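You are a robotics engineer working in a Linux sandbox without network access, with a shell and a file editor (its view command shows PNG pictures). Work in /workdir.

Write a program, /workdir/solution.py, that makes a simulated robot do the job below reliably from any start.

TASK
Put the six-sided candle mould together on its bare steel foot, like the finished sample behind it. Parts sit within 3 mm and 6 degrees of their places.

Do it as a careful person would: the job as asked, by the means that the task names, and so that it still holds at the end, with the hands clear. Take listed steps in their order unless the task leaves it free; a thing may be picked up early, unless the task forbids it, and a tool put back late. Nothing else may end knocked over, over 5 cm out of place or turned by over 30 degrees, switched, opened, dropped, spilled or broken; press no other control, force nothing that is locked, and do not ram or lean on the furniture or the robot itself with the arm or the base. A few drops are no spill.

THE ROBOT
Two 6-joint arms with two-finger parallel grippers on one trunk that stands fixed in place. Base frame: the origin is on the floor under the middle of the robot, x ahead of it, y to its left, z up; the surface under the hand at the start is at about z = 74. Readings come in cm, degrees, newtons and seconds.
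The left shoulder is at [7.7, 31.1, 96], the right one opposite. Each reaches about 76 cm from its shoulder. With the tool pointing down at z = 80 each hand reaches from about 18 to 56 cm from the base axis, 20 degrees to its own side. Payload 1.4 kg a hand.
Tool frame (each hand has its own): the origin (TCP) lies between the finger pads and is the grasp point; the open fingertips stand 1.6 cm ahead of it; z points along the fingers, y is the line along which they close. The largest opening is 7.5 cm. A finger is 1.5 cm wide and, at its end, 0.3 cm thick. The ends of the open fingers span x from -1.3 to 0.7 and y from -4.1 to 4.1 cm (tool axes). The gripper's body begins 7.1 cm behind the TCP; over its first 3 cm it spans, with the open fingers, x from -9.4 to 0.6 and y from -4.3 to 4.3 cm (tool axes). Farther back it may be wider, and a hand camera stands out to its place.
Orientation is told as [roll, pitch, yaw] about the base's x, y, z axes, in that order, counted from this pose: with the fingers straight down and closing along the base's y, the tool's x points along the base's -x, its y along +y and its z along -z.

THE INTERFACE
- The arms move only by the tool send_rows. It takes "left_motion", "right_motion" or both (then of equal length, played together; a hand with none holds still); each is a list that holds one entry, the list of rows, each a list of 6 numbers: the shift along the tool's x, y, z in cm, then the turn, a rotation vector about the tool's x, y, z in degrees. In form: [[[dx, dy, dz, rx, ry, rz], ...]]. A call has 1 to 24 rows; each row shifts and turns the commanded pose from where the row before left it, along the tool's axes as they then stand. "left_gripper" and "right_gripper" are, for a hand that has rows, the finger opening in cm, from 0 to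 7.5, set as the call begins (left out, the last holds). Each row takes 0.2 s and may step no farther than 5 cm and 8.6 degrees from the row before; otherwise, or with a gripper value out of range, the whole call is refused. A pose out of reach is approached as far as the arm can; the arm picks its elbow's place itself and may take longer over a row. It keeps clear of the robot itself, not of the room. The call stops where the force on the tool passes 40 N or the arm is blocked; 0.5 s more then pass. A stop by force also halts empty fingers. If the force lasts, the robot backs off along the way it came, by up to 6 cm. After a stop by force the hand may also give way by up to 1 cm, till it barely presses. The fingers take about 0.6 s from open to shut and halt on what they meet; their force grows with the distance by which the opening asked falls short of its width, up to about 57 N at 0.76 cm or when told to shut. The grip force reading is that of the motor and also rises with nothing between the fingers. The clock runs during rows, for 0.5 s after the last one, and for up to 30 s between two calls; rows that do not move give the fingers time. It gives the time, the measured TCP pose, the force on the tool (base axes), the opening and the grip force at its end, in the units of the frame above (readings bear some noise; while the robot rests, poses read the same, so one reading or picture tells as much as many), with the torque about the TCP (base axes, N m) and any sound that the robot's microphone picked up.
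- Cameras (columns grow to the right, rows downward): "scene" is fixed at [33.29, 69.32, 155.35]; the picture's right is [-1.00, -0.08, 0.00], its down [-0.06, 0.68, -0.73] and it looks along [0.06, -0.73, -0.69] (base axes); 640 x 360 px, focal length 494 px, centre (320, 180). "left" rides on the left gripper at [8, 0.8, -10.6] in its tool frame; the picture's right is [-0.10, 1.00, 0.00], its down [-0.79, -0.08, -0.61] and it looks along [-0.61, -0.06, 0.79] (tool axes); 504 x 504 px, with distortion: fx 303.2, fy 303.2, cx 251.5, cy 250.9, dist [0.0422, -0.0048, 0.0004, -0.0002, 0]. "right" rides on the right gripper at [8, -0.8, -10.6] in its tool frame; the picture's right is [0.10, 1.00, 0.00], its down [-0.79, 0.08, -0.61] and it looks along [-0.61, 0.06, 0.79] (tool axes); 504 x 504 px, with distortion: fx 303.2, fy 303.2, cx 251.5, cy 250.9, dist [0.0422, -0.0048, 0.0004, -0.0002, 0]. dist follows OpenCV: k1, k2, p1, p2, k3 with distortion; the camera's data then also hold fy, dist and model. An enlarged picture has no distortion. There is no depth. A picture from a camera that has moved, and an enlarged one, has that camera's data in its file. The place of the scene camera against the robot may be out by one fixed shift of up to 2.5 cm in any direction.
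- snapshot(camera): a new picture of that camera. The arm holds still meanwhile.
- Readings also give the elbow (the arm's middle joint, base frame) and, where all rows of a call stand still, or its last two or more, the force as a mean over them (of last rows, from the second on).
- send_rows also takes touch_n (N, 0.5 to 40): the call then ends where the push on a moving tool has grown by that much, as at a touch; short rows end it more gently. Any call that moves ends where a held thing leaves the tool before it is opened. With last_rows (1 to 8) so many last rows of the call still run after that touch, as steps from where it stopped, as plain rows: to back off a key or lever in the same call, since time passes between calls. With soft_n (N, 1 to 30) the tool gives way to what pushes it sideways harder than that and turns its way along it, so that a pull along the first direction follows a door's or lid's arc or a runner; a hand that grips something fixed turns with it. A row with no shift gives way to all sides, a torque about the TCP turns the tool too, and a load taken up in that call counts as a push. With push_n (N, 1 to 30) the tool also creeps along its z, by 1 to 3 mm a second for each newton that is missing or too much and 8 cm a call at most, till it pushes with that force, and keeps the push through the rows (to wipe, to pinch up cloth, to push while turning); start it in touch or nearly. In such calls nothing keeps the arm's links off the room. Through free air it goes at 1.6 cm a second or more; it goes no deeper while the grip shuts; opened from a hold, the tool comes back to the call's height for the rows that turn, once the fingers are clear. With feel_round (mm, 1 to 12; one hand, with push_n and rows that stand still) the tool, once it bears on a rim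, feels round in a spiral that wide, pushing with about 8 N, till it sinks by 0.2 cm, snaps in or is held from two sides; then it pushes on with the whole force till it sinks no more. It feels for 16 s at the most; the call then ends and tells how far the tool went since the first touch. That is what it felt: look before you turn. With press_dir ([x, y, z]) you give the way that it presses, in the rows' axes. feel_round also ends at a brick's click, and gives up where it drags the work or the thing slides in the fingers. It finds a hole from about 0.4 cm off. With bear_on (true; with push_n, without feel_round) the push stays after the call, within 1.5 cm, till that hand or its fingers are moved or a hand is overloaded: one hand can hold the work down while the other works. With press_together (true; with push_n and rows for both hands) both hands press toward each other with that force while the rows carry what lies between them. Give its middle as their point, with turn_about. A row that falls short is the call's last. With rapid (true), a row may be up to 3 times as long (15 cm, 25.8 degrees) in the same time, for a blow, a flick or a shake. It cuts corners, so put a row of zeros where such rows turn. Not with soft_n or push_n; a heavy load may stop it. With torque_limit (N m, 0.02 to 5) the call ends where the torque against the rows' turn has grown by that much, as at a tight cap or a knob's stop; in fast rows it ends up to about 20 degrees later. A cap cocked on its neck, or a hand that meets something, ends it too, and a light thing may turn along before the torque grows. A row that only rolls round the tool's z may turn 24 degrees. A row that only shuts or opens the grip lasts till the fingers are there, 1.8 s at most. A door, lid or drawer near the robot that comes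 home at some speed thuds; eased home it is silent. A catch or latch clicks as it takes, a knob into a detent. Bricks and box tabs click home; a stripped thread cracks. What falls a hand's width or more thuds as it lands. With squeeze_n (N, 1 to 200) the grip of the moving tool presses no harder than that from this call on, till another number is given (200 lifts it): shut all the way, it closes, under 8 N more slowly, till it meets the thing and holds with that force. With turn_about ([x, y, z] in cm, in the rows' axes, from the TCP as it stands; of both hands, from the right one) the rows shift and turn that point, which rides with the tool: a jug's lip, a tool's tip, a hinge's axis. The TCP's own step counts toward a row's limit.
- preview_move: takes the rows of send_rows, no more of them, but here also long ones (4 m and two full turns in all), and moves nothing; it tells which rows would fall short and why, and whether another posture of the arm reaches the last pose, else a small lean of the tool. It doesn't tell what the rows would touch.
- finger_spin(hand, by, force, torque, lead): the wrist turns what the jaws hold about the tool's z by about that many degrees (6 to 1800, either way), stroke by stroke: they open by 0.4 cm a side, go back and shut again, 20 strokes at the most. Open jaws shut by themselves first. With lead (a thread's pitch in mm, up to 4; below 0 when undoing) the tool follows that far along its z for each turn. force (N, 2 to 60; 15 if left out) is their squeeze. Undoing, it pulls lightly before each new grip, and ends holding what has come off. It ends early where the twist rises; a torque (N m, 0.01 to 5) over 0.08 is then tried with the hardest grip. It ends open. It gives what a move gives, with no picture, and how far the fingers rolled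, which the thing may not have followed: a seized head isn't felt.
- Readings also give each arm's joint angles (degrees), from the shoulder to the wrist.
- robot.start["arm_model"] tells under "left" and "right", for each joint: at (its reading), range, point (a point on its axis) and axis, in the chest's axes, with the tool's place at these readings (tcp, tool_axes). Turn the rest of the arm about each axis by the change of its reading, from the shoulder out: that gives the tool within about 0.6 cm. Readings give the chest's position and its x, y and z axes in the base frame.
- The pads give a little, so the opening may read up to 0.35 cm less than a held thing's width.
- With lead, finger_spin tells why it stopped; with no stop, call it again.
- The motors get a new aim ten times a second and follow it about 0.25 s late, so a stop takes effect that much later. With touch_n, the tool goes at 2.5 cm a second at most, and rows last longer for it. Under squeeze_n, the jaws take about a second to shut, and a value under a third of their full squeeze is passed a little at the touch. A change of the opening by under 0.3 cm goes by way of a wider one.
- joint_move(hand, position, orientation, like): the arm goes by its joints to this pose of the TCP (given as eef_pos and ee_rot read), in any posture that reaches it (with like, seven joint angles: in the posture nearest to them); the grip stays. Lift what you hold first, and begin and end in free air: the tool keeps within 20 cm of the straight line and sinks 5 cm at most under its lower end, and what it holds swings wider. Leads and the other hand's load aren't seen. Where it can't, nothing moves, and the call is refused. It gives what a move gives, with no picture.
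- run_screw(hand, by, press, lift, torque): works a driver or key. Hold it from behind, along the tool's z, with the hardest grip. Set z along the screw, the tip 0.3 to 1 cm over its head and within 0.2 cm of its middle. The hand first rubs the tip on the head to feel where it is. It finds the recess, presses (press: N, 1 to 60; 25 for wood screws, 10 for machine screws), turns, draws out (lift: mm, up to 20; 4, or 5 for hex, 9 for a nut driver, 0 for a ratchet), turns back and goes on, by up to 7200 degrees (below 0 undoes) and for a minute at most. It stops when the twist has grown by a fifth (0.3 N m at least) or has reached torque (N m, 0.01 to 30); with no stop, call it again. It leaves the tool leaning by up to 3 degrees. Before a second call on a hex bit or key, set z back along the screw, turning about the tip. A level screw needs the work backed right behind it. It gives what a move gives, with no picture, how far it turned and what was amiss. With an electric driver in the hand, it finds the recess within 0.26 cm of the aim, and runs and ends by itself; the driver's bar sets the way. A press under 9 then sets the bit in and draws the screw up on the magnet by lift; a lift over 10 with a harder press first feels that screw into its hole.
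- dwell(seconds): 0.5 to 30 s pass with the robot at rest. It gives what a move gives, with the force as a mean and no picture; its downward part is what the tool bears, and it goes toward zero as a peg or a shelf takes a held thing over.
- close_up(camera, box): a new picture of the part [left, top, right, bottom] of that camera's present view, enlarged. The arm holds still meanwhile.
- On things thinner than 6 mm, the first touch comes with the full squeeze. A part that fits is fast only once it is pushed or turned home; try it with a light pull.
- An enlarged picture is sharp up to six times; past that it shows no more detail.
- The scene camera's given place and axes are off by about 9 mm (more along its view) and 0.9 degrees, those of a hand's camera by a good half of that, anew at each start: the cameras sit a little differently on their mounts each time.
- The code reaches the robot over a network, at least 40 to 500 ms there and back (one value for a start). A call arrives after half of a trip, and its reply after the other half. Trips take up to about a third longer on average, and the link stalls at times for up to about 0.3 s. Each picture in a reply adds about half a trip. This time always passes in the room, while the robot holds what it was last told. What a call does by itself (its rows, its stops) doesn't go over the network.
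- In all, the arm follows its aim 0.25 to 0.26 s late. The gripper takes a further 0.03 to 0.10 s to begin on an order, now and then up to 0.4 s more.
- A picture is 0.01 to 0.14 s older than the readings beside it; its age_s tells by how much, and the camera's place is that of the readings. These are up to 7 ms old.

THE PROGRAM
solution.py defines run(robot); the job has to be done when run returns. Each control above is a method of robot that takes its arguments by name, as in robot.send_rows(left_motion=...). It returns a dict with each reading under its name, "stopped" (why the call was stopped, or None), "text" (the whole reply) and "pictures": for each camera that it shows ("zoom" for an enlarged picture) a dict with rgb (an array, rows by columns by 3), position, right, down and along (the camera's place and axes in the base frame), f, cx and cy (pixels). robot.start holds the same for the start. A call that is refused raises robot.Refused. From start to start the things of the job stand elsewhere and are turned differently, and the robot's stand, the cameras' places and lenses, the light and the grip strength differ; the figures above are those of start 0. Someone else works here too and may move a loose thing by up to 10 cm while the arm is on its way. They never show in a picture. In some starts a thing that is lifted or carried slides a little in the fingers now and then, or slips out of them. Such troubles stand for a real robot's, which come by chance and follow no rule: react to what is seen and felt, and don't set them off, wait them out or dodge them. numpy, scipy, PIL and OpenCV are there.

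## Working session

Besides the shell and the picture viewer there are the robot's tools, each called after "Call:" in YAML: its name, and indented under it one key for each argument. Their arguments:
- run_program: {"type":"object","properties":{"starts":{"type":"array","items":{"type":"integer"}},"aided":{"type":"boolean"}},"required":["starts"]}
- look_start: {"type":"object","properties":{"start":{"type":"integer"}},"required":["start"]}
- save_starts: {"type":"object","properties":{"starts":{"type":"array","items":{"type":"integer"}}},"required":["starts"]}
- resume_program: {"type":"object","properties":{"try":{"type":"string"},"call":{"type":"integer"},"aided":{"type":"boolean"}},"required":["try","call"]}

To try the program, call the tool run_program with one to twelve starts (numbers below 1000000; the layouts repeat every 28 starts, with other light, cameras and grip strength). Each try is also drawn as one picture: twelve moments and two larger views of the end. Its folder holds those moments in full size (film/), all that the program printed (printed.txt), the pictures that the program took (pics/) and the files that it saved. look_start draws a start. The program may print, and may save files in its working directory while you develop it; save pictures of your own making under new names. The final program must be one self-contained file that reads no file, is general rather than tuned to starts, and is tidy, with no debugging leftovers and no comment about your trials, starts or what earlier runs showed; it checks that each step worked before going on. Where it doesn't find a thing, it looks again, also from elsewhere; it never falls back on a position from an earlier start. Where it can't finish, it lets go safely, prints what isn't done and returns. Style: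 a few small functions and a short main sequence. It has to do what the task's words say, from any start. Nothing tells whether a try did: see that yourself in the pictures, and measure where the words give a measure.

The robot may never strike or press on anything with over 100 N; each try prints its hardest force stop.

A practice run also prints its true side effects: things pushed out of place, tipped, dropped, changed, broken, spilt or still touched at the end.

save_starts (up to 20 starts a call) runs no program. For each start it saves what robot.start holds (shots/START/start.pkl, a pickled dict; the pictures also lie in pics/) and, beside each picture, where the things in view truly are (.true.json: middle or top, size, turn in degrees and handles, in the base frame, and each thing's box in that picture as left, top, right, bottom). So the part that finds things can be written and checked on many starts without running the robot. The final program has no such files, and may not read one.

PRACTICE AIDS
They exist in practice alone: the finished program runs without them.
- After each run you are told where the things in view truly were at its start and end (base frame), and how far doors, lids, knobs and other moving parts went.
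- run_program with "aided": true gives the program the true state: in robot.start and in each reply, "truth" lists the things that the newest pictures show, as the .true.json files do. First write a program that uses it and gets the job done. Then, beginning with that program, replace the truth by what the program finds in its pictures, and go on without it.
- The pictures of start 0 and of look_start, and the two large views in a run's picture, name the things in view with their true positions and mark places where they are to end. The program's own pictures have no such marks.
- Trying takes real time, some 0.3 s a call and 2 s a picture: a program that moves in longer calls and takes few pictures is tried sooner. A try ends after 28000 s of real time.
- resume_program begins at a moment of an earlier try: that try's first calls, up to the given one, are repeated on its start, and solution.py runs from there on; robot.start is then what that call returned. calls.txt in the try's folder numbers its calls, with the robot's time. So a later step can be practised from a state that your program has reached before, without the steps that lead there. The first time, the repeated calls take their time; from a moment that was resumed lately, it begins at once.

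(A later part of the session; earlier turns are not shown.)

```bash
            for lift in (2, 4, 6, 8, 11, 14, 18, 22):
                options = [shift(*inward * back) @ raised(T, lift) for back in (0, 2, 4, 7, 10, 14)]
                clear = (U for U in options if margin(arm.solve(U)) > 2.5
                         and all(room(between(T, U, share)) > least for share in np.linspace(0.1, 1, 10)))
                found += [(lift, U) for U in itertools.islice(clear, 1)]
            return [(lift, U) for lift, U in found if room(U) > 2]

        if margin(arm.solve(goal)) > 1.5:
            ways = itertools.product(exits(arm.tool), exits(goal))
            for (_, first), (_, last) in sorted(ways, key=lambda way: way[0][0] + way[1][0]):
                across = np.linspace(inverse(arm.side, first), inverse(arm.side, last), 30)
                if all(room(forward(arm.side, q)) > 2 for q in across):
                    return first, last
        return None

    def travel(self, arm, goal):
        way = self.route(arm, goal)
        if way is None:
            raise Trouble(f'the {arm.side} arm has no clear way')
        if apart(arm.tool, way[0])[0] > 0.3:
            arm.line(way[0])
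        arm.swing(way[1], 2.0 if arm.load else 3.0)
        if apart(way[1], goal)[0] > 0.3:
            arm.line(goal)

    def perch(self, arm):
        """The pose in which an arm is out of the way while its camera watches the mould."""
        target = WORK_MIDDLE if self.foot.T is None else self.foot.T[:3, 3] + (0, 0, 7)
        return arm.peer((20, np.sign(SHOULDER[arm.side][1]) * 39, TABLE + 32), target)

    def park(self, arm):
        if apart(arm.tool, self.perch(arm))[0] > 2:
            self.travel(arm, self.perch(arm))

    def visit(self, arm, target, distance, swerve=0):
        """Brings an arm's camera to look at a point from high above the things. False if it cannot."""
        for slope, off in itertools.product((35, 45, 25, 55), (0, -20, 20)):
            sight = rot('z', heading(target - SHOULDER[arm.side]) + swerve + off) @ rot('y', -slope) @ (0, 0, -1)
            goal = arm.peer(target - distance * sight, target)
            goal = raised(goal, max(0, TABLE + 21 - goal[2, 3]))
            if margin(arm.solve(goal)) > 6 and goal[0, 3] > 20 and self.route(arm, goal):
                self.park(self.other(arm))
                self.travel(arm, goal)
                return True
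        return False
E
cat > src/65_find.py <<'E'


# ---------------------------------------------------------------- finding things

FOOT_VIEWS = [(46, 0, 0), (34, 30, 0), (34, -25, 0), (46, 0, 14), (46, 0, -14), (40, 50, 0)]
VIEWPOINTS = [(0, -14), (-3, 12), (-10, -12), (-12, 10), (10, -5), (8, 18), (3, -26), (10, 5), (-5, 24)]


def confirm(bench, arm, thing, rough, poses, slack=0.5, lean=1.5):
    """A thing's pose and match, from an enlarged picture of where it seems to be."""
    shape, middle = thing.shape, apply(rough, thing.shape.middle)
    corners = apply(rough, shape.corners)
    view = bench.view(arm, corners + unit(corners - middle), thing)
    ray = unit(middle - view.eye)
    guesses = [shift(*ray * depth) @ T for _, T in search(shape, view, poses, middle, 2.5, 0.25, 3)
               for depth in ((0,) if slack < 1 else (-2.5, 0, 2.5))]
    T, match = max([fit(shape, T, [view], slack, lean, 5) for T in guesses] + [(rough, 0)], key=lambda r: r[1])
    if shape in NEAR_TWINS:
        twin = fit(shape, shape.about(T, NEAR_TWINS[shape]), [view], 0.3, lean)
        T, match = max((T, match), twin, key=lambda r: r[1])
    return T, match * (painted(shape, T, view) > 0.45) * (visible_edges(shape, T, view)[2] > 0.25)


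def seek(bench, arm, thing, wide, centre, reach, slack=0.5, lean=1.5):
    """Searches a wide view for a thing on the table and checks the likely places. True if it was found."""
    shape, poses = thing.shape, stances(thing.shape, thing.last is not None)
    wide.blockers, tree, tried = bench.blockers(thing), bench.obstacles(thing), []
    for score, T in search(shape, wide, poses, centre, reach, 0.5, 12):
        middle = apply(T, shape.middle)
        free = (tree.query(apply(T, shape.cloud))[0] < 0.4).mean() < 0.1
        fresh = len(tried) < 3 and all(np.linalg.norm(middle - place) > 2 for place in tried)
        if score > 0.17 and free and fresh and (thing is bench.foot or middle[0] < bench.foot.T[0, 3] + WORK_DEEP):
            tried.append(middle)
            T, match = confirm(bench, arm, thing, T, poses, slack, lean)
            if match > GOOD_MATCH and abs(apply(T, shape.corners)[:, 2].min() - TABLE) < 2.5 * slack:
                thing.T = T
                return True
    return False


def adjust(arms, sightings):
    """Sets the joint offsets that make all sightings of the foot agree, and gives the foot's pose."""
    def foot(x):
        return pose(rot('z', x[14]) @ FACING[:3, :3], (x[12], x[13], TABLE))

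    def misses(x):
        seen = [forward(arm.side, joints + x[:12].reshape(2, 6)[arms.index(arm)]) @ T for arm, joints, T in sightings]
        return np.r_[np.concatenate([twist(inv(foot(x)) @ T) / (0.25, 0.25, 0.2, 0.4, 0.4, 0.3) for T in seen]),
                     x[:12] / np.tile((0.6, 0.7, 0.7, 2.0, 1.3, 2.2), 2)]

    x = least_squares(misses, np.r_[np.zeros(12), WORK_MIDDLE[:2], 0], loss='soft_l1', f_scale=2).x
    arms[0].offset, arms[1].offset = x[:6], x[6:12]
    return foot(x)


def calibrate(bench):
    """Finds the foot, and from three views of it by each arm the offsets of their joints."""
    foot, sightings = bench.foot, []
    for arm in bench.arms:
        bench.park(arm)
    for arm in bench.arms:
        count = 0
        for distance, swerve, aside in FOOT_VIEWS:
            target, reach = (WORK_MIDDLE + (0, aside, 0), 24) if foot.T is None else (foot.T[:3, 3], 8)
            if count < 3 and bench.visit(arm, target, distance, swerve) and (count or arm.find_mount()):
                if seek(bench, arm, foot, bench.view(arm), target, reach, 1.5, 3):
                    sightings.append((arm, arm.joints, inv(arm.tool) @ FOOT.alike(foot.T, FACING)))
                    foot.T = adjust(bench.arms, sightings)
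                    count += 1
        if not count:
            raise Trouble(f'the {arm.side} camera has not found the foot')
    bench.calibrated = True


def find_pin(bench, arm):
    """Looks whether the pin stands in its block or, once lost, in the mould. True if it does."""
    groups = []
    if bench.block.T is not None:
        groups.append([raised(bench.block.T, PIN_IN_BLOCK)])
    if bench.pin.last is not None:
        leaning = [spin('z', yaw) @ shift(x=-foot, z=FLOOR) @ spin('y', np.degrees(np.arctan2(foot + 1.9, HALF_TALL)))
                   for yaw in range(0, 360, 30) for foot in (0, 1.9)]
        groups.append([bench.foot.T @ T for T in [shift(z=PIN_SEAT), *leaning]])
    for guesses in groups:
        view = bench.view(arm, np.concatenate([apply(T, PIN.corners) for T in guesses]), bench.pin)
        fits = [fit(PIN, T, [view], 0.3, 2.5) for T in guesses]
        T, match = max(fits, key=lambda result: result[1] * painted(PIN, result[0], view))
        if match > GOOD_MATCH and painted(PIN, T, view) > 0.25:
            bench.pin.T = T
            return True
    return False


def find(bench, arm, thing, wide):
    centre = bench.foot.T[:3, 3]
    if thing is bench.sample:
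        seek(bench, arm, thing, wide, centre + (20, 0, 0), 12)
    elif thing is not bench.pin or (not find_pin(bench, arm) and thing.last is not None):
        seek(bench, arm, thing, wide, centre, 40)


def survey(bench):
    """Looks for the things whose place is not known: where they last were, then all over the table."""
    targets = [np.r_[thing.last[:2], TABLE] for thing in bench.missing() if thing.last is not None][:1]
    targets += [bench.foot.T[:3, 3] + (x, y, 0) for x, y in VIEWPOINTS]
    for swerve, target in itertools.product((0, 35), targets):
        if not bench.missing():
            return
        arm = next((arm for arm in bench.by_nearness(target) if bench.visit(arm, target, 44, swerve)), None)
        if arm:
            wide = bench.view(arm)
            for thing in bench.missing():
                find(bench, arm, thing, wide)
    if bench.missing():
        raise Trouble('not found: ' + ', '.join(thing.name for thing in bench.missing()))


def still_there(bench, arm, thing):
    """A thing's pose if a close look finds it about where it was, else None."""
    poses = [spin('z', yaw) @ shift(*-thing.middle[:2]) @ thing.T for yaw in (-6, 0, 6)]
    T, match = confirm(bench, arm, thing, thing.T, poses)
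    T = thing.shape.alike(T, thing.T)
    return T if match > FAIR_MATCH and apart(T, thing.T)[1] < 20 else None


def recheck(bench):
    """Forgets the tall things that are plainly no longer where they were."""
    for thing in (bench.block, *bench.halves):
        if thing.T is not None and not bench.over(thing, bench.foot) and all(arm.load is not thing for arm in bench.arms):
            points = apply(thing.T, thing.shape.cloud[::8])
            seeing = [arm for arm in bench.arms if arm.frame(arm.tool).shows(points, bench.blockers(thing)).mean() > 0.8]
            if seeing and all(still_there(bench, arm, thing) is None for arm in seeing):
                lose(bench, thing)


def lose(bench, thing):
    """Forgets a thing's pose; the pin and the block that it stands in are lost together."""
    together = (bench.pin, bench.block)
    if thing in together and bench.pin.T is not None and bench.over(bench.pin, bench.block):
        for each in together:
            if all(arm.load is not each for arm in bench.arms):
                each.lose()
    thing.lose()
E
cat > src/70_plan.py <<'E'


# ---------------------------------------------------------------- choosing grasps

Grasp = collections.namedtuple('Grasp', 'pose opening width cost')    # pose: the tool in the part's frame
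Move = collections.namedtuple('Move', 'cost arm part index target final')    # final: target is a seat on the foot

ENTRY = {HALF: RIM - FLOOR, COLLAR: HALF_TALL - LEDGE, PIN: FLOOR + HALF_TALL - PIN_SEAT,
         CAP: PIN_SEAT + PIN_LONG - SEATS[CAP]}    # how far above its seat a part is free of the mould
SPOTS = [(-12, 0), (-9, 10), (-9, -10), (0, 14), (0, -14), (-6, 20), (-6, -20)]    # from the foot, to set parts down


def dip(pitch, depth, centred=None):
    """The tool pose in which the fingers reach down to a depth below the origin, evenly to both sides of it."""
    outline = np.concatenate([np.linspace(a, b, 30) for a, b in itertools.pairwise(FINGER_PLATE)])
    x, _, z = apply(tool_pose(0, pitch, (0, 0, 0)), outline).T
    x = x[z <= z.min() + (centred or depth)]
    return tool_pose(0, pitch, (-(x.min() + x.max()) / 2, 0, -z.min() - depth))


@functools.cache
def grasps(shape):
    """Halves are taken by the top of a wall, collar and cap across their flats, the pin by its top.

    A half or pin that lies is taken near its top end with the hand leaning back, so that it can be stood up.
    """
    def ring(frames, pitches, depths, opening, width):
        return [Grasp(frame @ dip(pitch, *depths), opening, width, ((pitch - 16) / 20) ** 2)
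                for frame in frames for pitch in pitches]

    def sideways(direction, height):
        return spin('z', direction) @ shift(z=height) @ spin('y', -90)

    low, high, back = (1, 8, 15, 22, 29, 36), (8, 15, 22, 29, 36, 43, 50), (-32, -27, 0)
    if shape is HALF:
        walls = [spin('z', wall) @ shift(0, 2.15, HALF_TALL) @ spin('z', way) for wall in (-60, 0, 60) for way in (0, 180)]
        return (ring(walls, high, (1.4,), 2.4, 0.3) + ring([sideways(90, 7.0)], back, (1.1,), OPEN, 5.3)
                + ring([sideways(-90, 7.0)], back, (-0.05, 0.5), OPEN, 5.2))
    if shape is PIN:
        return (ring([spin('z', yaw) @ shift(z=PIN_LONG) for yaw in range(0, 360, 20)], high, (2.2, 0.7), 3.0, 0.4)
                + ring([sideways(yaw, 11.7) for yaw in range(0, 360, 20)], back[:2], (0.2,), 3.0, 0.4))
    top, width = (1.4, 5.7) if shape is COLLAR else (1.3, 5.6)
    return ring([spin('z', yaw) @ shift(z=top) for yaw in range(0, 360, 60)], low, (top - 0.15,), OPEN, width)


def strain(bench, arm, grasp, way, trees, ground):
    """How badly a grasp suits an arm along some poses of the part: infinite if out of reach or in collision."""
    joints = [arm.solve(T @ grasp.pose) for T in way]
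    spare = min(map(margin, joints))
    if spare < 5:
        return np.inf
    points = apply(way[0] @ grasp.pose, hand_cloud(grasp.opening))
    to_all, to_loose, to_arm = (tree.query(points, distance_upper_bound=limit)[0].min()
                                for tree, limit in zip(trees, (1, 3, 20)))
    if to_all < 0.3 or to_loose < 0.5 or to_arm < 9 or points[:, 2].min() < ground - 0.2:
        return np.inf
    shortfalls = np.array([(14 - spare) / 6, 2 - to_loose, (15 - to_arm) / 3, (2 - bench.border(points)) / 2])
    return (shortfalls.clip(0) ** 2).sum() + (joints[0][5] / 70) ** 2


def costs(bench, part, ways):
    """For each arm and grasp that suits a part along one of some ways: the least strain, and which way that is."""
    trees, table = [bench.obstacles(part), bench.obstacles(part, *bench.seated())], {}
    ground = min(TABLE, apply(ways[0][0], part.shape.corners)[:, 2].min())
    for arm in bench.arms:
        other = cKDTree([bench.perch(bench.other(arm))[:3, 3]])
        for index, grasp in enumerate(grasps(part.shape)):
            options = [strain(bench, arm, grasp, way, [*trees, other], ground) for way in ways]
            if min(options) < np.inf:
                table[arm, index] = (min(options) + grasp.cost / 2 + bench.tried[part, arm, index],
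                                     int(np.argmin(options)))
    return table


def link(part, here, there, targets, final):
    """The best move with a grasp that suits at both ends, or None."""
    moves = [Move(here[key][0] + there[key][0], key[0], part, key[1], targets[there[key][1]], final)
             for key in here if key in there]
    return min(moves, key=lambda move: move.cost, default=None)


def headroom(bench, part):
    """How far a part has to go straight up to be free."""
    if bench.over(part, bench.foot):
        return max(3, bench.foot.T[2, 3] + SEATS[part.shape] + ENTRY[part.shape] + 2 - part.corners[:, 2].min())
    return 4.5 if part is bench.pin else 3


def pick_costs(bench, part):
    return costs(bench, part, [[part.T, raised(part.T, headroom(bench, part) + 1)]])


def seats(shape, yaw=0):
    """The poses on the foot in which a part sits as on the sample."""
    return [shift(z=SEATS[shape]) @ spin('z', yaw + turned) for turned in range(0, 360, shape.symmetry)]


def approach(bench, shape, seat, height):
    """A pose some way above the entry to a seat; a half also keeps away from the half that is already there."""
    beside = shape is HALF and any(half.seat is not None for half in bench.halves)
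    return raised(seat, ENTRY[shape] + height) @ shift(y=beside * max(0.12, 1.4 * height - 0.9))


def seat_costs(bench, part, places):
    return costs(bench, part, [[bench.foot.T @ seat, bench.foot.T @ approach(bench, part.shape, seat, 2.3)]
                               for seat in places])


def free_spots(bench, part, R):
    """Poses on free table near the foot for a part that is turned by R, or by R and then about the vertical."""
    tree = bench.obstacles(part)
    poses = [shift(*(bench.foot.T[:2, 3] + spot)) @ part.shape.resting(rot('z', yaw) @ R)
             for spot in SPOTS for yaw in range(0, 360, 30)]
    return [T for T in poses if tree.query(apply(T, part.shape.cloud))[0].min() > 3]


def detour(bench, part, places):
    """A move to a spot from which a part can go to its seat; failing that, one that turns it on the table."""
    here, there, moves = pick_costs(bench, part), seat_costs(bench, part, places), []
    for T in free_spots(bench, part, np.eye(3)):
        stop = costs(bench, part, [[T, raised(T, 4)]])
        first, second = link(part, here, stop, [T], False), link(part, stop, there, places, True)
        if first:
            moves.append(first._replace(cost=first.cost + (second.cost if second else 20)))
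    if not moves:
        for T in free_spots(bench, part, part.T[:3, :3]):
            first = link(part, here, costs(bench, part, [[T, raised(T, 4)]]), [T], False)
            if first:
                moves.append(first._replace(cost=first.cost + 10 * T[0, 2] * -1))
    return min(moves, key=lambda move: move.cost, default=None)


def next_move(bench):
    """Halves, collar, pin, cap: the move for the first of them that is not yet in place."""
    loose = [half for half in bench.halves if half.seat is None]
    if loose:
        taken = [half.seat for half in bench.halves if half.seat is not None]
        free = [seats(HALF, yaw) for yaw in (0, 180) if all(apart(seat, seats(HALF, yaw)[0])[1] > 90 for seat in taken)]
        plans = [list(zip(order, free)) for order in itertools.permutations(loose)]
        plans = [plan for plan in plans if bench.over(plan[0][0], bench.foot)] or plans
    else:
        plans = [[(part, seats(part.shape))] for part in bench.parts if part.seat is None][:1]
    moves = [[link(part, pick_costs(bench, part), seat_costs(bench, part, places), places, True) for part, places in plan]
             for plan in plans]
    best = int(np.argmin([sum(move.cost if move else 20 for move in each) for each in moves]))
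    part, places = plans[best][0]
    move = moves[best][0] or (part is not bench.pin and detour(bench, part, places))
    if not move:
        lose(bench, part)
        raise Trouble(f'no grasp fits the {part.name}')
    bench.tried[part, move.arm, move.index] += 1
    return move
E
cat > src/80_work.py <<'E'


# ---------------------------------------------------------------- picking

SQUEEZE = 40


def locate(bench, arm, part):
    """Renews the pose of a part that may be off by a few centimetres."""
    thing = bench.block if part is bench.pin and bench.over(part, bench.block) else part
    T = still_there(bench, arm, thing)
    if T is None:
        lose(bench, part)
        raise Trouble(f'the {part.name} is no longer where it was')
    if thing is part:
        part.T = T
    else:
        thing.T, part.T = T, pose(part.T[:3, :3], T[:3, 3] + (0, 0, PIN_IN_BLOCK))


def measure(bench, arm, part):
    """Renews the pose of a part right before the fingers."""
    view = bench.view(arm, part.corners, part)
    T, match = track(part.shape, part.T, [view], 1.5, (0.3, 0.7))
    if match < FAIR_MATCH:
        lose(bench, part)
        raise Trouble(f'the {part.name} is no longer where it was')
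    part.T = T


def stand_off(bench, arm, part, T):
    """A pose turned like T from which the camera sees the whole of a part."""
    sight, room = T[:3, :3] @ rot('y', -16) @ (0, 0, 1), bench.clearance(arm)
    for distance in (24, 27, 30, 34, 38):
        goal = pose(T[:3, :3], part.middle - distance * sight - T[:3, :3] @ arm.mount[:3, 3])
        if margin(arm.solve(goal)) > 3 and room(goal) > 2 and bench.route(arm, goal):
            return goal
    return raised(T, 5.5)


def pick(bench, arm, part, grasp):
    bench.park(bench.other(arm))
    if abs(arm.opening - grasp.opening) > 0.3:
        arm.fingers(grasp.opening)
    bench.travel(arm, stand_off(bench, arm, part, part.T @ grasp.pose))
    locate(bench, arm, part)
    hover = part.corners[:, 2].max() - apply(part.T @ grasp.pose, FINGER_PLATE)[:, 2].min() + 0.8
    bench.travel(arm, raised(part.T @ grasp.pose, hover + 2))
    measure(bench, arm, part)
    arm.line(raised(part.T @ grasp.pose, hover))
    for attempt in range(4):
        arm.settle(raised(part.T @ grasp.pose, hover))
        measure(bench, arm, part)
        miss = twist(inv(raised(part.T @ grasp.pose, hover)) @ arm.tool)
        if np.abs(miss[:2]).max() < 0.13 + 0.03 * attempt and np.abs(miss[3:]).max() < 1:
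            break
    for _ in range(2):
        arm.line(part.T @ grasp.pose, 0.25)
        measure(bench, arm, part)
        if arm.tool[2, 3] < (part.T @ grasp.pose)[2, 3] + 0.1:
            break
    lift = headroom(bench, part)
    arm.load, arm.grip = part, inv(arm.tool) @ part.T
    arm.fingers(0, SQUEEZE)
    if not grasp.width - 0.5 < arm.opening < grasp.width + 0.4:
        let_go(bench, arm, grasp.opening)
        lose(bench, part)
        raise Trouble(f'the grip on the {part.name} is not as it should be')
    arm.line(raised(arm.tool, lift), 0.5)


def let_go(bench, arm, opening):
    """Opens the fingers and takes them straight up, clear of what they held."""
    part = arm.load
    top = max(thing.corners[:, 2].max() for thing in bench.known() if thing is part or bench.over(thing, part))
    arm.load = None
    arm.fingers(min(opening, OPEN))
    rise = top + 2.5 - apply(arm.tool, FINGER_PLATE)[:, 2].min()
    while rise > 1 and margin(arm.solve(raised(arm.tool, rise))) < 1.5:
        rise -= 0.5
    arm.line(raised(arm.tool, rise), 0.5)


def put_down(bench, arm, target):
    """Sets the held part on the table."""
    part = arm.load
    bench.travel(arm, raised(target, 3) @ inv(arm.grip))
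    T, match = track(part.shape, arm.tool @ arm.grip, [bench.view(arm, part.corners, part)], 3)
    if match > FAIR_MATCH:
        arm.grip = inv(arm.tool) @ T
    arm.line(raised(target, 1.5) @ inv(arm.grip))
    arm.settle(raised(target, 1.5) @ inv(arm.grip))
    arm.line(raised(target, -0.5) @ inv(arm.grip), 0.15)
    let_go(bench, arm, arm.opening + 2)
    part.T = target


# ---------------------------------------------------------------- fitting parts to the mould

def mould(bench):
    """The shape of the foot with what sits on it, and those things; the pin may lean and is left out."""
    fitted = [part for part in bench.seated() if part is not bench.pin]
    return Shape('pale', FOOT.at(np.eye(4)), *[part.shape.at(part.seat) for part in fitted]), [bench.foot, *fitted]


def watch(bench, arm, points):
    """Views from both hands in one frame: that in which the working arm sees the mould."""
    shape, things = mould(bench)
    points = np.r_[apply(bench.foot.T, shape.corners), points]
    own = bench.view(arm, points, *things)
    T, match = track(shape, bench.foot.T, [own], 0.7)
    if match < FAIR_MATCH:
        raise Trouble('the mould is not seen where it was')
    bench.foot.T = T
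    second = bench.view(bench.other(arm), points, *things)
    U, match = track(shape, T, [second], 1.0, (1.0, 2.0))
    return [own, second.moved(T @ inv(U))] if match > GOOD_MATCH else [own]


def sight(bench, views, part):
    """A part's pose and match in views that watch has given."""
    for view in views:
        view.blockers = bench.blockers(part)
    return track(part.shape, part.T, views, 2.0, (0.4, 1.0))


def observe(bench, arm):
    """The pose of the held part on the foot."""
    part = arm.load
    T, match = sight(bench, watch(bench, arm, apply(arm.tool @ arm.grip, part.shape.corners)), part)
    if match < FAIR_MATCH:
        raise Trouble(f'the {part.name} is not seen in the hand')
    arm.grip = inv(arm.tool) @ T
    return inv(bench.foot.T) @ T


def carrying(bench, arm, place):
    """The tool pose that brings the held part to a pose on the foot."""
    return bench.foot.T @ place @ inv(arm.grip)


def align(bench, arm, place):
    """Brings the held part to a pose on the foot, by sight."""
    arm.line(carrying(bench, arm, place), 0.6)
    for attempt in range(6):
        arm.settle(carrying(bench, arm, place))
        miss = twist(inv(place) @ observe(bench, arm))
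        if np.linalg.norm(miss[:2]) < 0.08 + 0.02 * attempt and abs(miss[2]) < 0.3 and np.abs(miss[3:]).max() < 1.2:
            return


def sink(bench, arm, seat, height, lowest):
    """Lowers the held part toward its seat, step by step. False if it catches."""
    while height > lowest + 0.01:
        height = lowest if height - lowest < 1.7 else height - 1.3
        target = raised(seat, height)
        arm.line(carrying(bench, arm, raised(target, -0.15 * (height == 0))), 0.15)
        for attempt in range(3):
            miss = twist(inv(target) @ observe(bench, arm))
            if miss[2] < (0.35 if height else 0.13) and np.abs(miss[3:]).max() < 3.5:
                break
            if attempt == 2:
                return False
            arm.settle(carrying(bench, arm, raised(target, -0.25)), 0.8)
    return True


def gate(bench, arm, seat):
    """A pose near the mould at which the camera sees both it and the held part."""
    shape, room = arm.load.shape, bench.clearance(arm)
    T = carrying(bench, arm, approach(bench, shape, seat, 2.4))
    ahead, points = unit(np.cross(T[:3, 1], (0, 0, 1))), apply(bench.foot.T, mould(bench)[0].corners)
    options = {back: shift(*-ahead * back) @ T for back in range(0, 1 if shape is HALF else 20, 2)}
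    merits = {back: min(arm.frame(U).shows(points).mean(), 0.85) - back / 100 for back, U in options.items()
              if back == 0 or (margin(arm.solve(U)) > 4 and room(U) > 2)}
    return options[max(merits, key=merits.get)]


def stages(bench, shape, seat):
    """The poses at which a part is aligned before an opening, each with the height to which it then sinks."""
    if shape is PIN:
        return [(raised(seat, BOSS - PIN_SEAT + 0.6), 0.35)]
    if shape is CAP:
        tip = apply(bench.pin.seat, (0, 0, PIN_LONG))
        return [(shift(*tip[:2]) @ approach(bench, CAP, seat, 0.4), CAP_SKIRT + 0.5), (raised(seat, CAP_SKIRT + 0.5), 0)]
    return [(approach(bench, shape, seat, 0.5), 0)]


def insert(bench, arm, seat):
    part, shape = arm.load, arm.load.shape
    bench.travel(arm, gate(bench, arm, seat))
    observe(bench, arm)
    arm.line(carrying(bench, arm, approach(bench, shape, seat, 1.5)))
    for _ in range(4):
        for station, lowest in stages(bench, shape, seat):
            align(bench, arm, station)
            if not sink(bench, arm, seat, station[2, 3] - seat[2, 3], lowest):
                break
        else:
            let_go(bench, arm, arm.opening + 1.6)
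            part.seat = seat
            return
    raise Trouble(f'the {part.name} does not go in')


def astray(bench, arm, parts):
    """Those of some parts on the foot that are not seen in their places, each with its pose or None."""
    views, found = watch(bench, arm, np.concatenate([part.corners for part in bench.known() if part in parts])), {}
    for part in parts:
        T, match = sight(bench, views, part)
        seat = inv(bench.foot.T) @ T
        ideal = part.shape.alike(seats(part.shape, 180 * (part.seat[0, 0] < 0 and part.shape is HALF))[0], seat)
        distance, angle = apart(ideal @ shift(*part.shape.middle), seat @ shift(*part.shape.middle))
        if part is bench.pin:
            distance, angle = distance / 2, np.degrees(np.arccos(seat[2, 2]))
        if match < FAIR_MATCH or distance > 0.25 or angle > 4.5:
            found[part] = T if match > GOOD_MATCH else None
        elif part is bench.pin:
            part.seat = seat
    return found


def verify(bench, arm, parts):
    """Makes sure that some parts sit in their places; what seems amiss is looked at again from elsewhere."""
    found = astray(bench, arm, parts)
    for swerve in (30, -30):
        if found and bench.visit(arm, bench.foot.T[:3, 3] + (0, 0, 6), 32, swerve):
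            found = astray(bench, arm, list(found))
    for part, T in found.items():
        part.lose()
        part.T = T
    if found:
        raise Trouble('not in place: ' + ', '.join(part.name for part in found))


# ---------------------------------------------------------------- the job

ROUNDS = 10


def carry_out(bench, move):
    arm, part = move.arm, move.part
    pick(bench, arm, part, grasps(part.shape)[move.index])
    recheck(bench)
    if move.final:
        insert(bench, arm, move.target)
        touched = {HALF: bench.halves, CAP: [bench.pin, part]}.get(part.shape, [part])
        verify(bench, arm, [each for each in touched if each.seat is not None])
    else:
        put_down(bench, arm, move.target)


def free_hand(bench, arm):
    """Empties a hand after a trouble: the pin is left standing in the mould, another part on the table."""
    part = arm.load
    if arm.opening > SHUT:
        arm.fingers(0, SQUEEZE)
    if arm.opening < SHUT:
        arm.load = None
        lose(bench, part)
        arm.fingers(1.5)
        return
    bench.known()
    arm.line(raised(arm.tool, headroom(bench, part) if bench.over(part, bench.foot) else 1), 0.5)
    if part is bench.pin:
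        place = PIN.alike(shift(z=BOSS + 0.3), inv(bench.foot.T) @ part.T)
        bench.travel(arm, carrying(bench, arm, raised(place, HALF_TALL + 1.7)))
        arm.line(carrying(bench, arm, place), 0.4)
        let_go(bench, arm, 2.0)
    else:
        R = np.eye(3) if part.T[2, 2] > 0.7 else part.T[:3, :3]
        spots = [T for T in free_spots(bench, part, R) if margin(arm.solve(T @ inv(arm.grip))) > 8]
        spots.sort(key=lambda T: np.abs(arm.solve(T @ inv(arm.grip)) - arm.joints).sum())
        room = bench.clearance(arm)
        target = next((T for T in spots if room(raised(T, 3) @ inv(arm.grip)) > 2), None)
        if target is None:
            raise Trouble(f'there is no room to set the {part.name} down')
        put_down(bench, arm, target)
    part.lose()


def free_hands(bench):
    for arm in bench.arms:
        if arm.load:
            free_hand(bench, arm)


def assemble(bench):
    """Works on from whatever state the table is in until the mould is whole."""
    free_hands(bench)
    if not bench.calibrated:
        calibrate(bench)
    for _ in range(2 * len(bench.parts)):
        if len(bench.seated()) < len(bench.parts):
            survey(bench)
            carry_out(bench, next_move(bench))


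def attempt(robot, step, *arguments):
    """Runs a step; False, with the reason printed, if it has not worked."""
    try:
        step(*arguments)
        return True
    except (Trouble, robot.Refused) as trouble:
        print(trouble)
        return False


def run(robot):
    bench = Bench(robot)
    for _ in range(ROUNDS):
        if attempt(robot, assemble, bench) and len(bench.seated()) == len(bench.parts):
            break
    attempt(robot, free_hands, bench)
    for arm in bench.arms:
        attempt(robot, bench.park, arm)
    undone = [part.name for part in bench.parts if part.seat is None]
    print('Not fitted: ' + ', '.join(undone) if undone else 'The mould is together.')
E
python - <<'E'
p='/workdir/dev/mock.py';s=open(p).read()
s=s.replace("def fit(shape,guess,views,slack,lean,swing=None,tries=0):","def fit(shape,guess,views,slack,lean,swing=None):")
s=s.replace("abs(T[:2,3]-centre[:2]).max()<reach+1","abs(apply(T,sh.middle)[:2]-centre[:2]).max()<reach+1")
s=s.replace("abs(S[2,2]-T[2,2])<.2 and abs(S[2,3]-T[2,3])<1","abs(S[2,2]-T[2,2])<.2 and abs(apply(S,sh.middle)[2]-apply(T,sh.middle)[2])<1")
open(p,'w').write(s)
E
cd dev;  export OMP_NUM_THREADS=1; (python mock.py 0 1 2 3 4 5 6 7 8 9 10 11 12 13 > /tmp/m1 2>&1 &  python mock.py 14 15 16 17 18 19 20 21 22 23 24 25 26 27 >/tmp/m2 2>&1; wait); cat /tmp/m1 /tmp/m2 | grep -v 'is together' | cut -c1-200 | head -70
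```

```text
0 bad ['pin'] calls 202 {'fixed': 7.0, 'table': 0.0, 'arms': 28.2} vis 0.23 10s
/workdir/src/80_work.py:215: RuntimeWarning: invalid value encountered in arccos
  distance, angle = distance / 2, np.degrees(np.arccos(seat[2, 2]))
1 bad ['pin'] calls 204 {'fixed': 3.7, 'table': 0.0, 'arms': 28.2} vis 0.32 10s
2 bad ['pin'] calls 209 {'fixed': 8.5, 'table': 0.0, 'arms': 28.2} vis 0.32 9s
3 bad ['pin'] calls 210 {'fixed': 6.2, 'table': 0.0, 'arms': 28.1} vis 0.32 10s
4 bad ['pin'] calls 205 {'fixed': 8.5, 'table': 0.0, 'arms': 28.1} vis 0.32 9s
5 bad ['pin'] calls 205 {'fixed': 99, 'table': 0.0, 'arms': 23.5} vis 0.32 9s
6 bad ['pin'] calls 208 {'fixed': 5.3, 'table': 0.0, 'arms': 29.3} vis 0.26 8s
7 bad ['pin'] calls 207 {'fixed': 3.9, 'table': 0.0, 'arms': 26.3} vis 0.32 9s
8 bad ['pin'] calls 211 {'fixed': 6.9, 'table': 0.0, 'arms': 28.1} vis 0.26 8s
9 bad ['pin'] calls 208 {'fixed': 99, 'table': 0.0, 'arms': 29.8} vis 0.32 9s
10 bad ['pin'] calls 207 {'fixed': 99, 'table': 0.0, 'arms': 32.5} vis 0.2 8s
11 bad ['pin'] calls 209 {'fixed': 99, 'table': 0.0, 'arms': 28.4} vis 0.32 9s
12 bad ['pin'] calls 208 {'fixed': 99, 'table': 0.0, 'arms': 28.8} vis 0.32 8s
13 bad ['pin'] calls 208 {'fixed': 99, 'table': 0.0, 'arms': 29.6} vis 0.2 9s
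/workdir/src/80_work.py:215: RuntimeWarning: invalid value encountered in arccos
  distance, angle = distance / 2, np.degrees(np.arccos(seat[2, 2]))
14 bad ['pin'] calls 207 {'fixed': 3.6, 'table': 0.0, 'arms': 29.7} vis 0.2 9s
15 bad ['pin'] calls 206 {'fixed': 6.8, 'table': 0.0, 'arms': 25.4} vis 0.32 10s
16 bad ['pin'] calls 202 {'fixed': 7.1, 'table': 0.0, 'arms': 26.2} vis 0.32 10s
17 bad ['pin'] calls 209 {'fixed': 99, 'table': 0.0, 'arms': 30.0} vis 0.19 9s
18 bad ['pin'] calls 207 {'fixed': 3.7, 'table': 0.0, 'arms': 29.4} vis 0.32 9s
19 bad ['pin'] calls 206 {'fixed': 8.9, 'table': 0.0, 'arms': 25.0} vis 0.32 9s
20 bad ['pin'] calls 205 {'fixed': 99, 'table': 0.0, 'arms': 31.7} vis 0.32 9s
the right arm has no clear way
the right arm has no clear way
the right arm has no clear way
the right arm has no clear way
the right arm has no clear way
the right arm has no clear way
the right arm has no clear way
the right arm has no clear way
the right arm has no clear way
the right arm has no clear way
the right arm has no clear way
Not fitted: first half, second half, collar, wick pin, cap
21 bad ['half0', 'half1', 'collar', 'cap', 'pin'] calls 9 {'fixed': 6.0, 'table': 20.1, 'arms': 37.2} vis 0.87 0s
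22 bad ['pin'] calls 205 {'fixed': 99, 'table': 0.0, 'arms': 28.6} vis 0.26 9s
23 bad ['pin'] calls 205 {'fixed': 99, 'table': 0.0, 'arms': 24.9} vis 0.32 9s
24 bad ['pin'] calls 206 {'fixed': 99, 'table': 0.0, 'arms': 27.6} vis 0.32 9s
25 bad ['pin'] calls 207 {'fixed': 99, 'table': 0.0, 'arms': 30.5} vis 0.26 9s
26 bad ['pin'] calls 211 {'fixed': 99, 'table': 0.0, 'arms': 29.3} vis 0.26 8s
27 bad ['pin'] calls 208 {'fixed': 7.7, 'table': 0.0, 'arms': 24.2} vis 0.3 9s
```

```bash
cd /workdir; wc -l src/*.py; cat src/10_geom.py src/20_shapes.py
```

```text
   84 src/10_geom.py
  173 src/20_shapes.py
  203 src/30_vision.py
   42 src/40_kin.py
  114 src/50_arm.py
  152 src/60_bench.py
  143 src/65_find.py
  152 src/70_plan.py
  318 src/80_work.py
 1381 total
import collections
import functools
import itertools

import cv2
import numpy as np
from scipy.optimize import least_squares
from scipy.spatial import cKDTree
from scipy.spatial.transform import Rotation

# ---------------------------------------------------------------- geometry (cm, degrees)

TABLE = 74.0
DOWN = np.diag([-1.0, 1.0, -1.0])


def turn(vector):
    return Rotation.from_rotvec(vector, degrees=True).as_matrix()


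def rot(axis, degrees):
    c, s = np.cos(np.radians(degrees)), np.sin(np.radians(degrees))
    return np.array({'x': [[1, 0, 0], [0, c, -s], [0, s, c]],
                     'y': [[c, 0, s], [0, 1, 0], [-s, 0, c]],
                     'z': [[c, -s, 0], [s, c, 0], [0, 0, 1]]}[axis], float)


def pose(R=np.eye(3), p=(0, 0, 0)):
    T = np.eye(4)
    T[:3, :3], T[:3, 3] = R, p
    return T


def shift(x=0.0, y=0.0, z=0.0):
    return pose(p=(x, y, z))


def spin(axis, degrees):
    return pose(rot(axis, degrees))


def raised(T, height):
    return shift(z=height) @ T


def inv(T):
    return pose(T[:3, :3].T, -T[:3, :3].T @ T[:3, 3])


def apply(T, points):
    return np.asarray(points) @ T[:3, :3].T + T[:3, 3]


def twist(T):
    """A pose as shift and rotation vector."""
    return np.r_[T[:3, 3], Rotation.from_matrix(T[:3, :3]).as_rotvec(degrees=True)]


def untwist(v):
    return pose(turn(v[3:]), v[:3])


def square(R):
    U, _, V = np.linalg.svd(R)
    return U @ V


def unit(v):
    return v / (np.linalg.norm(v, axis=-1, keepdims=True) + 1e-12)


def heading(v):
    return np.degrees(np.arctan2(v[1], v[0]))


def between(A, B, share):
    turned = Rotation.from_matrix(A[:3, :3].T @ B[:3, :3]).as_rotvec(degrees=True)
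    return pose(A[:3, :3] @ turn(turned * share), A[:3, 3] + (B[:3, 3] - A[:3, 3]) * share)


def apart(A, B):
    """Distance and angle between two poses."""
    change = twist(inv(A) @ B)
    return np.linalg.norm(change[:3]), np.linalg.norm(change[3:])


# ---------------------------------------------------------------- shapes of the parts

def sweep(grid, ring):
    """Faces and edges of a closed profile (first axis) swept through stations (second axis)."""
    above = np.roll(grid, -1, 0)
    faces = np.stack([grid[:, :-1], grid[:, 1:], above[:, 1:], above[:, :-1]], 2)
    normals = unit(np.cross(faces[:, :, 2] - faces[:, :, 0], faces[:, :, 3] - faces[:, :, 1]))
    along = np.stack([grid[:, :-1], grid[:, 1:], np.roll(normals, 1, 0), normals], 2)
    if ring:
        across = np.stack([grid[:, :-1], above[:, :-1], np.roll(normals, 1, 1), normals], 2)
    else:
        ends = [unit(np.cross(grid[:, j], above[:, j]).sum(0)) for j in (0, -1)]
        sides = np.concatenate([normals[:, :1] * 0 + ends[0], normals, normals[:, :1] * 0 - ends[1]], 1)
        across = np.stack([grid, above, sides[:, :-1], sides[:, 1:]], 2)
    return faces.reshape(-1, 4, 3), np.r_[along.reshape(-1, 4, 3), across.reshape(-1, 4, 3)]


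def lathe(profile, sides, used=None):
    """A solid of revolution; a profile point is (distance of the flats from the axis, height)."""
    angle = np.arange((used or sides) + 1) * 2 * np.pi / sides
    corner = 1 / np.cos(np.pi / sides) if sides == 6 else 1.0
    grid = [np.c_[r * corner * np.cos(angle), r * corner * np.sin(angle), z + 0 * angle] for r, z in profile]
    return sweep(np.array(grid), used is None)


def spoke(direction):
    grid = [[(r, y, z) for r in (0.85, 1.8)] for y, z in ((-0.2, 0.9), (-0.2, 1.3), (0.2, 1.3), (0.2, 0.9))]
    return sweep(apply(spin('z', direction), grid), False)


def box(xs, ys, zs):
    section = [(0, 0), (0, 1), (1, 1), (1, 0)]
    return sweep(np.array([[(x, ys[i], zs[j]) for x in xs] for i, j in section], float), False)


def cloud(faces, spacing):
    """Points that cover faces."""
    points = []
    for a, b, c, d in faces:
        u, v = (np.linspace(0, 1, 2 + int(np.linalg.norm(side, axis=1).max() / spacing))[:, None]
                for side in ([b - a, c - d], [d - a, c - b]))
        points.append(((a + (b - a) * u) * (1 - v[:, None]) + (d + (c - d) * u) * v[:, None]).reshape(-1, 3))
    points = np.concatenate(points)
    return points[np.unique((points / spacing * 1.5).round(), axis=0, return_index=True)[1]]


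class Shape:
    """A thing's faces and its edges, cut into short pieces, with the kind of colour that it has."""

    def __init__(self, paint, *solids, symmetry=360, clear=False):
        self.paint, self.symmetry, self.clear = paint, symmetry, clear
        self.faces = np.concatenate([solid[0] for solid in solids])
        pieces = []
        for a, b, n1, n2 in np.concatenate([solid[1] for solid in solids]):
            count = max(1, round(np.linalg.norm(b - a) / 0.6))
            pieces += [(a + (b - a) * i / count, a + (b - a) * (i + 1) / count, n1, n2) for i in range(count)]
        self.pieces = np.array(pieces)
        self.corners = np.unique(self.pieces[:, :2].reshape(-1, 3).round(3), axis=0)
        self.middle = (self.corners.min(0) + self.corners.max(0)) / 2

    def cloud(self):
        return cloud(self.faces, 0.7)

    def at(self, T):
        """The shape at a pose, as a solid for another shape."""
        return apply(T, self.faces), self.pieces @ T[:3, :3].T + np.outer((1, 1, 0, 0), T[:3, 3])

    def about(self, T, change):
        """A pose after a change in the shape's own axes, about its middle."""
        return T @ shift(*self.middle) @ change @ shift(*-self.middle)

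    def alike(self, T, like):
        """Of the poses in which the shape looks the same, the one nearest to another pose."""
        return min((T @ spin('z', yaw) for yaw in range(0, 360, self.symmetry)), key=lambda U: apart(U, like)[1])

    def resting(self, R):
        """The pose, turned by R, in which the shape rests on the table with its middle over x = y = 0."""
        return pose(R, (*-(R @ self.middle)[:2], TABLE - (self.corners @ R[2]).min()))

    def edges(self, eye):
        """The pieces that face an eye, and their weights: outlines count more than creases."""
        a, b, n1, n2 = self.pieces.transpose(1, 0, 2)
        front1, front2 = ((eye - a) * n1).sum(1) > 0, ((eye - a) * n2).sum(1) > 0
        crease = np.clip(1.1 - 1.15 * (n1 * n2).sum(1), 0, 0.6) * ((n1 * n2).sum(1) < 0.9)
        weight = np.where(front1 != front2, 1.0, crease * front1) * np.linalg.norm(b - a, axis=1)
        return self.pieces[weight > 0, :2], weight[weight > 0]

    def patches(self, eye):
        """Points spread over the faces that look toward an eye."""
        f = self.faces
        area = (np.cross(f[:, 2] - f[:, 0], f[:, 3] - f[:, 1]) * unit(eye - f[:, 0])).sum(1).clip(0)
        rng = np.random.default_rng(0)
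        f = f[rng.choice(len(f), 40, p=area / area.sum())]
        u, v = rng.uniform(0.2, 0.8, (2, 40, 1))
        return (f[:, 0] * (1 - u) + f[:, 1] * u) * (1 - v) + (f[:, 3] * (1 - u) + f[:, 2] * u) * v


FLOOR, RIM, BOSS, PIN_SEAT = 1.8, 2.9, 2.3, 0.4    # heights on the foot
HALF_TALL, LEDGE, CAP_SKIRT = 8.5, 4.0, 0.9
PIN_LONG, PIN_IN_BLOCK, BLOCK_TALL = 12.5, 0.5, 2.6

FOOT = Shape('pale', lathe([(0, 0.15), (5.5, 0.15), (5.5, 1.7), (5.4, FLOOR), (0, FLOOR)], 48),
             lathe([(3.0, FLOOR), (3.0, RIM), (2.56, RIM), (2.36, 2.6), (2.36, FLOOR)], 6),
             lathe([(0.71, FLOOR), (0.71, BOSS), (0.43, BOSS), (0.22, 2.09), (0.22, FLOOR)], 16), symmetry=60)
HALF = Shape('pale', lathe([(2.0, 0), (2.25, 0), (2.3, 0.15), (2.3, 3.7), (2.61, LEDGE), (2.3, LEDGE),
                            (2.3, 8.35), (2.23, HALF_TALL), (2.0, HALF_TALL)], 6, 3), clear=True)
COLLAR = Shape('red', lathe([(2.5, 0), (2.85, 0), (2.85, 1.4), (2.49, 1.4), (2.345, 1.15), (2.345, 0.25)], 6),
               symmetry=60)
CAP = Shape('black', lathe([(2.5, 0), (2.8, 0), (2.8, 1.2), (2.7, 1.3), (1.8, 1.3), (1.8, CAP_SKIRT),
                            (2.35, CAP_SKIRT), (2.35, 0.25)], 6),
            lathe([(0.62, 0.3), (0.865, 0.3), (0.865, 1.6), (0.265, 1.6), (0.265, 1.0)], 16),
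            *[spoke(direction) for direction in (30, 150, 270)], symmetry=120)
PIN = Shape('yellow', lathe([(0, 0), (0.14, 0.06), (0.2, 0.2), (0.2, 12.3), (0.14, 12.44), (0, PIN_LONG)], 16),
            symmetry=20)
BLOCK = Shape('yellow', lathe([(0, 0), (2.0, 0), (2.0, BLOCK_TALL), (0.34, BLOCK_TALL), (0.24, 2.45),
                               (0, 2.45)], 24), symmetry=15)

SEATS = {HALF: FLOOR, COLLAR: FLOOR + LEDGE, PIN: PIN_SEAT, CAP: FLOOR + HALF_TALL - CAP_SKIRT}
PLINTH = 2.4
SAMPLE = Shape('pale', box((-6.5, 6.5), (-6, 6), (0, PLINTH)), FOOT.at(shift(z=PLINTH)),
               HALF.at(shift(z=PLINTH + FLOOR) @ spin('z', 180)),
               *[shape.at(shift(z=PLINTH + height)) for shape, height in SEATS.items()])

FACING = spin('z', -90)    # the mould's frame when its front is toward the robot
NEAR_TWINS = {HALF: spin('y', 180), CAP: spin('z', 60)}    # turns after which a part looks almost the same


def stances(shape, fallen=False):
    """The poses in which a thing may be met on the table."""
    if shape is SAMPLE:
        turns = [rot('z', yaw) @ FACING[:3, :3] for yaw in (-10, 0, 10)]
    elif shape is PIN:
        turns = [rot('z', yaw) @ rot('x', 90) for yaw in range(0, 180, 4)]
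    else:
        leans = (0, 90, -94) if shape is HALF and fallen else (0,)
        turns = [rot('z', yaw) @ rot('x', lean) for lean in leans for yaw in range(0, shape.symmetry, 12)]
    return [shape.resting(R) for R in turns]


OPEN = 7.5
FINGER_PLATE = [(0.65, 0, -3.0), (0.65, 0, 1.6), (-0.5, 0, 1.6), (-1.29, 0, 0.83), (-2.18, 0, -0.31)]
FINGER_INNER = [(0.5, 0, 1.6), (-0.5, 0, 1.6), (-0.8, 0, 1.36), (-1.29, 0, 0.83), (-2.18, 0, -0.31)]
FINGER_OUTER = [(0.65, 0.14, 1.26), (0.65, 0.244, 0.88), (0.65, 0.446, -0.25), (0.65, 0.62, -1.22),
                (0.65, 0.717, -1.54), (0.65, 1.367, -3.09)]


def finger_outline():
    """The open fingers' edges as the hand's own camera sees them, in the tool frame."""
    edges = [(a, b, (1, 0, 0), (-1, 0, 0)) for side in (1, -1) for line in (FINGER_INNER, FINGER_OUTER)
             for a, b in itertools.pairwise((np.array(line) + (0, OPEN / 2, 0)) * (1, side, 1))]
    return Shape('black', (np.zeros((0, 4, 3)), np.array(edges)), clear=True)


def finger_faces(opening):
    """Faces a little larger than the fingers, in the tool frame."""
    levels = ((1.7, -0.7, 0.75, 0.3), (-1.4, -3.2, 0.75, 0.8), (-4.3, -5.7, 0.75, 2.0), (-5.3, -9.5, 0.75, 2.4),
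              (-7.1, -9.5, 0.75, 2.4))
    corners = [[(x0, -0.06, z), (x1, -0.06, z), (x1, y, z), (x0, y, z)] for z, x0, x1, y in levels]
    finger = sweep(np.array(corners).transpose(1, 0, 2), False)[0] + (0, opening / 2, 0)
    return np.r_[finger, finger * (1, -1, 1)]


BODY = np.r_[box((-9.6, 0.9), (-4.6, 4.6), (-10, -6.6))[0], box((-9.6, 0.9), (-5.5, 5.5), (-24, -10))[0]]
CAMERA = box((0.9, 10.2), (-2.6, 2.6), (-13.6, -9.6))[0]


@functools.cache
def hand_cloud(opening):
    """Points on the fingers, the gripper's body, the wrist and the camera, in the tool frame."""
    return np.r_[cloud(finger_faces(opening), 0.8), cloud(np.r_[BODY, CAMERA], 1.5)]
```

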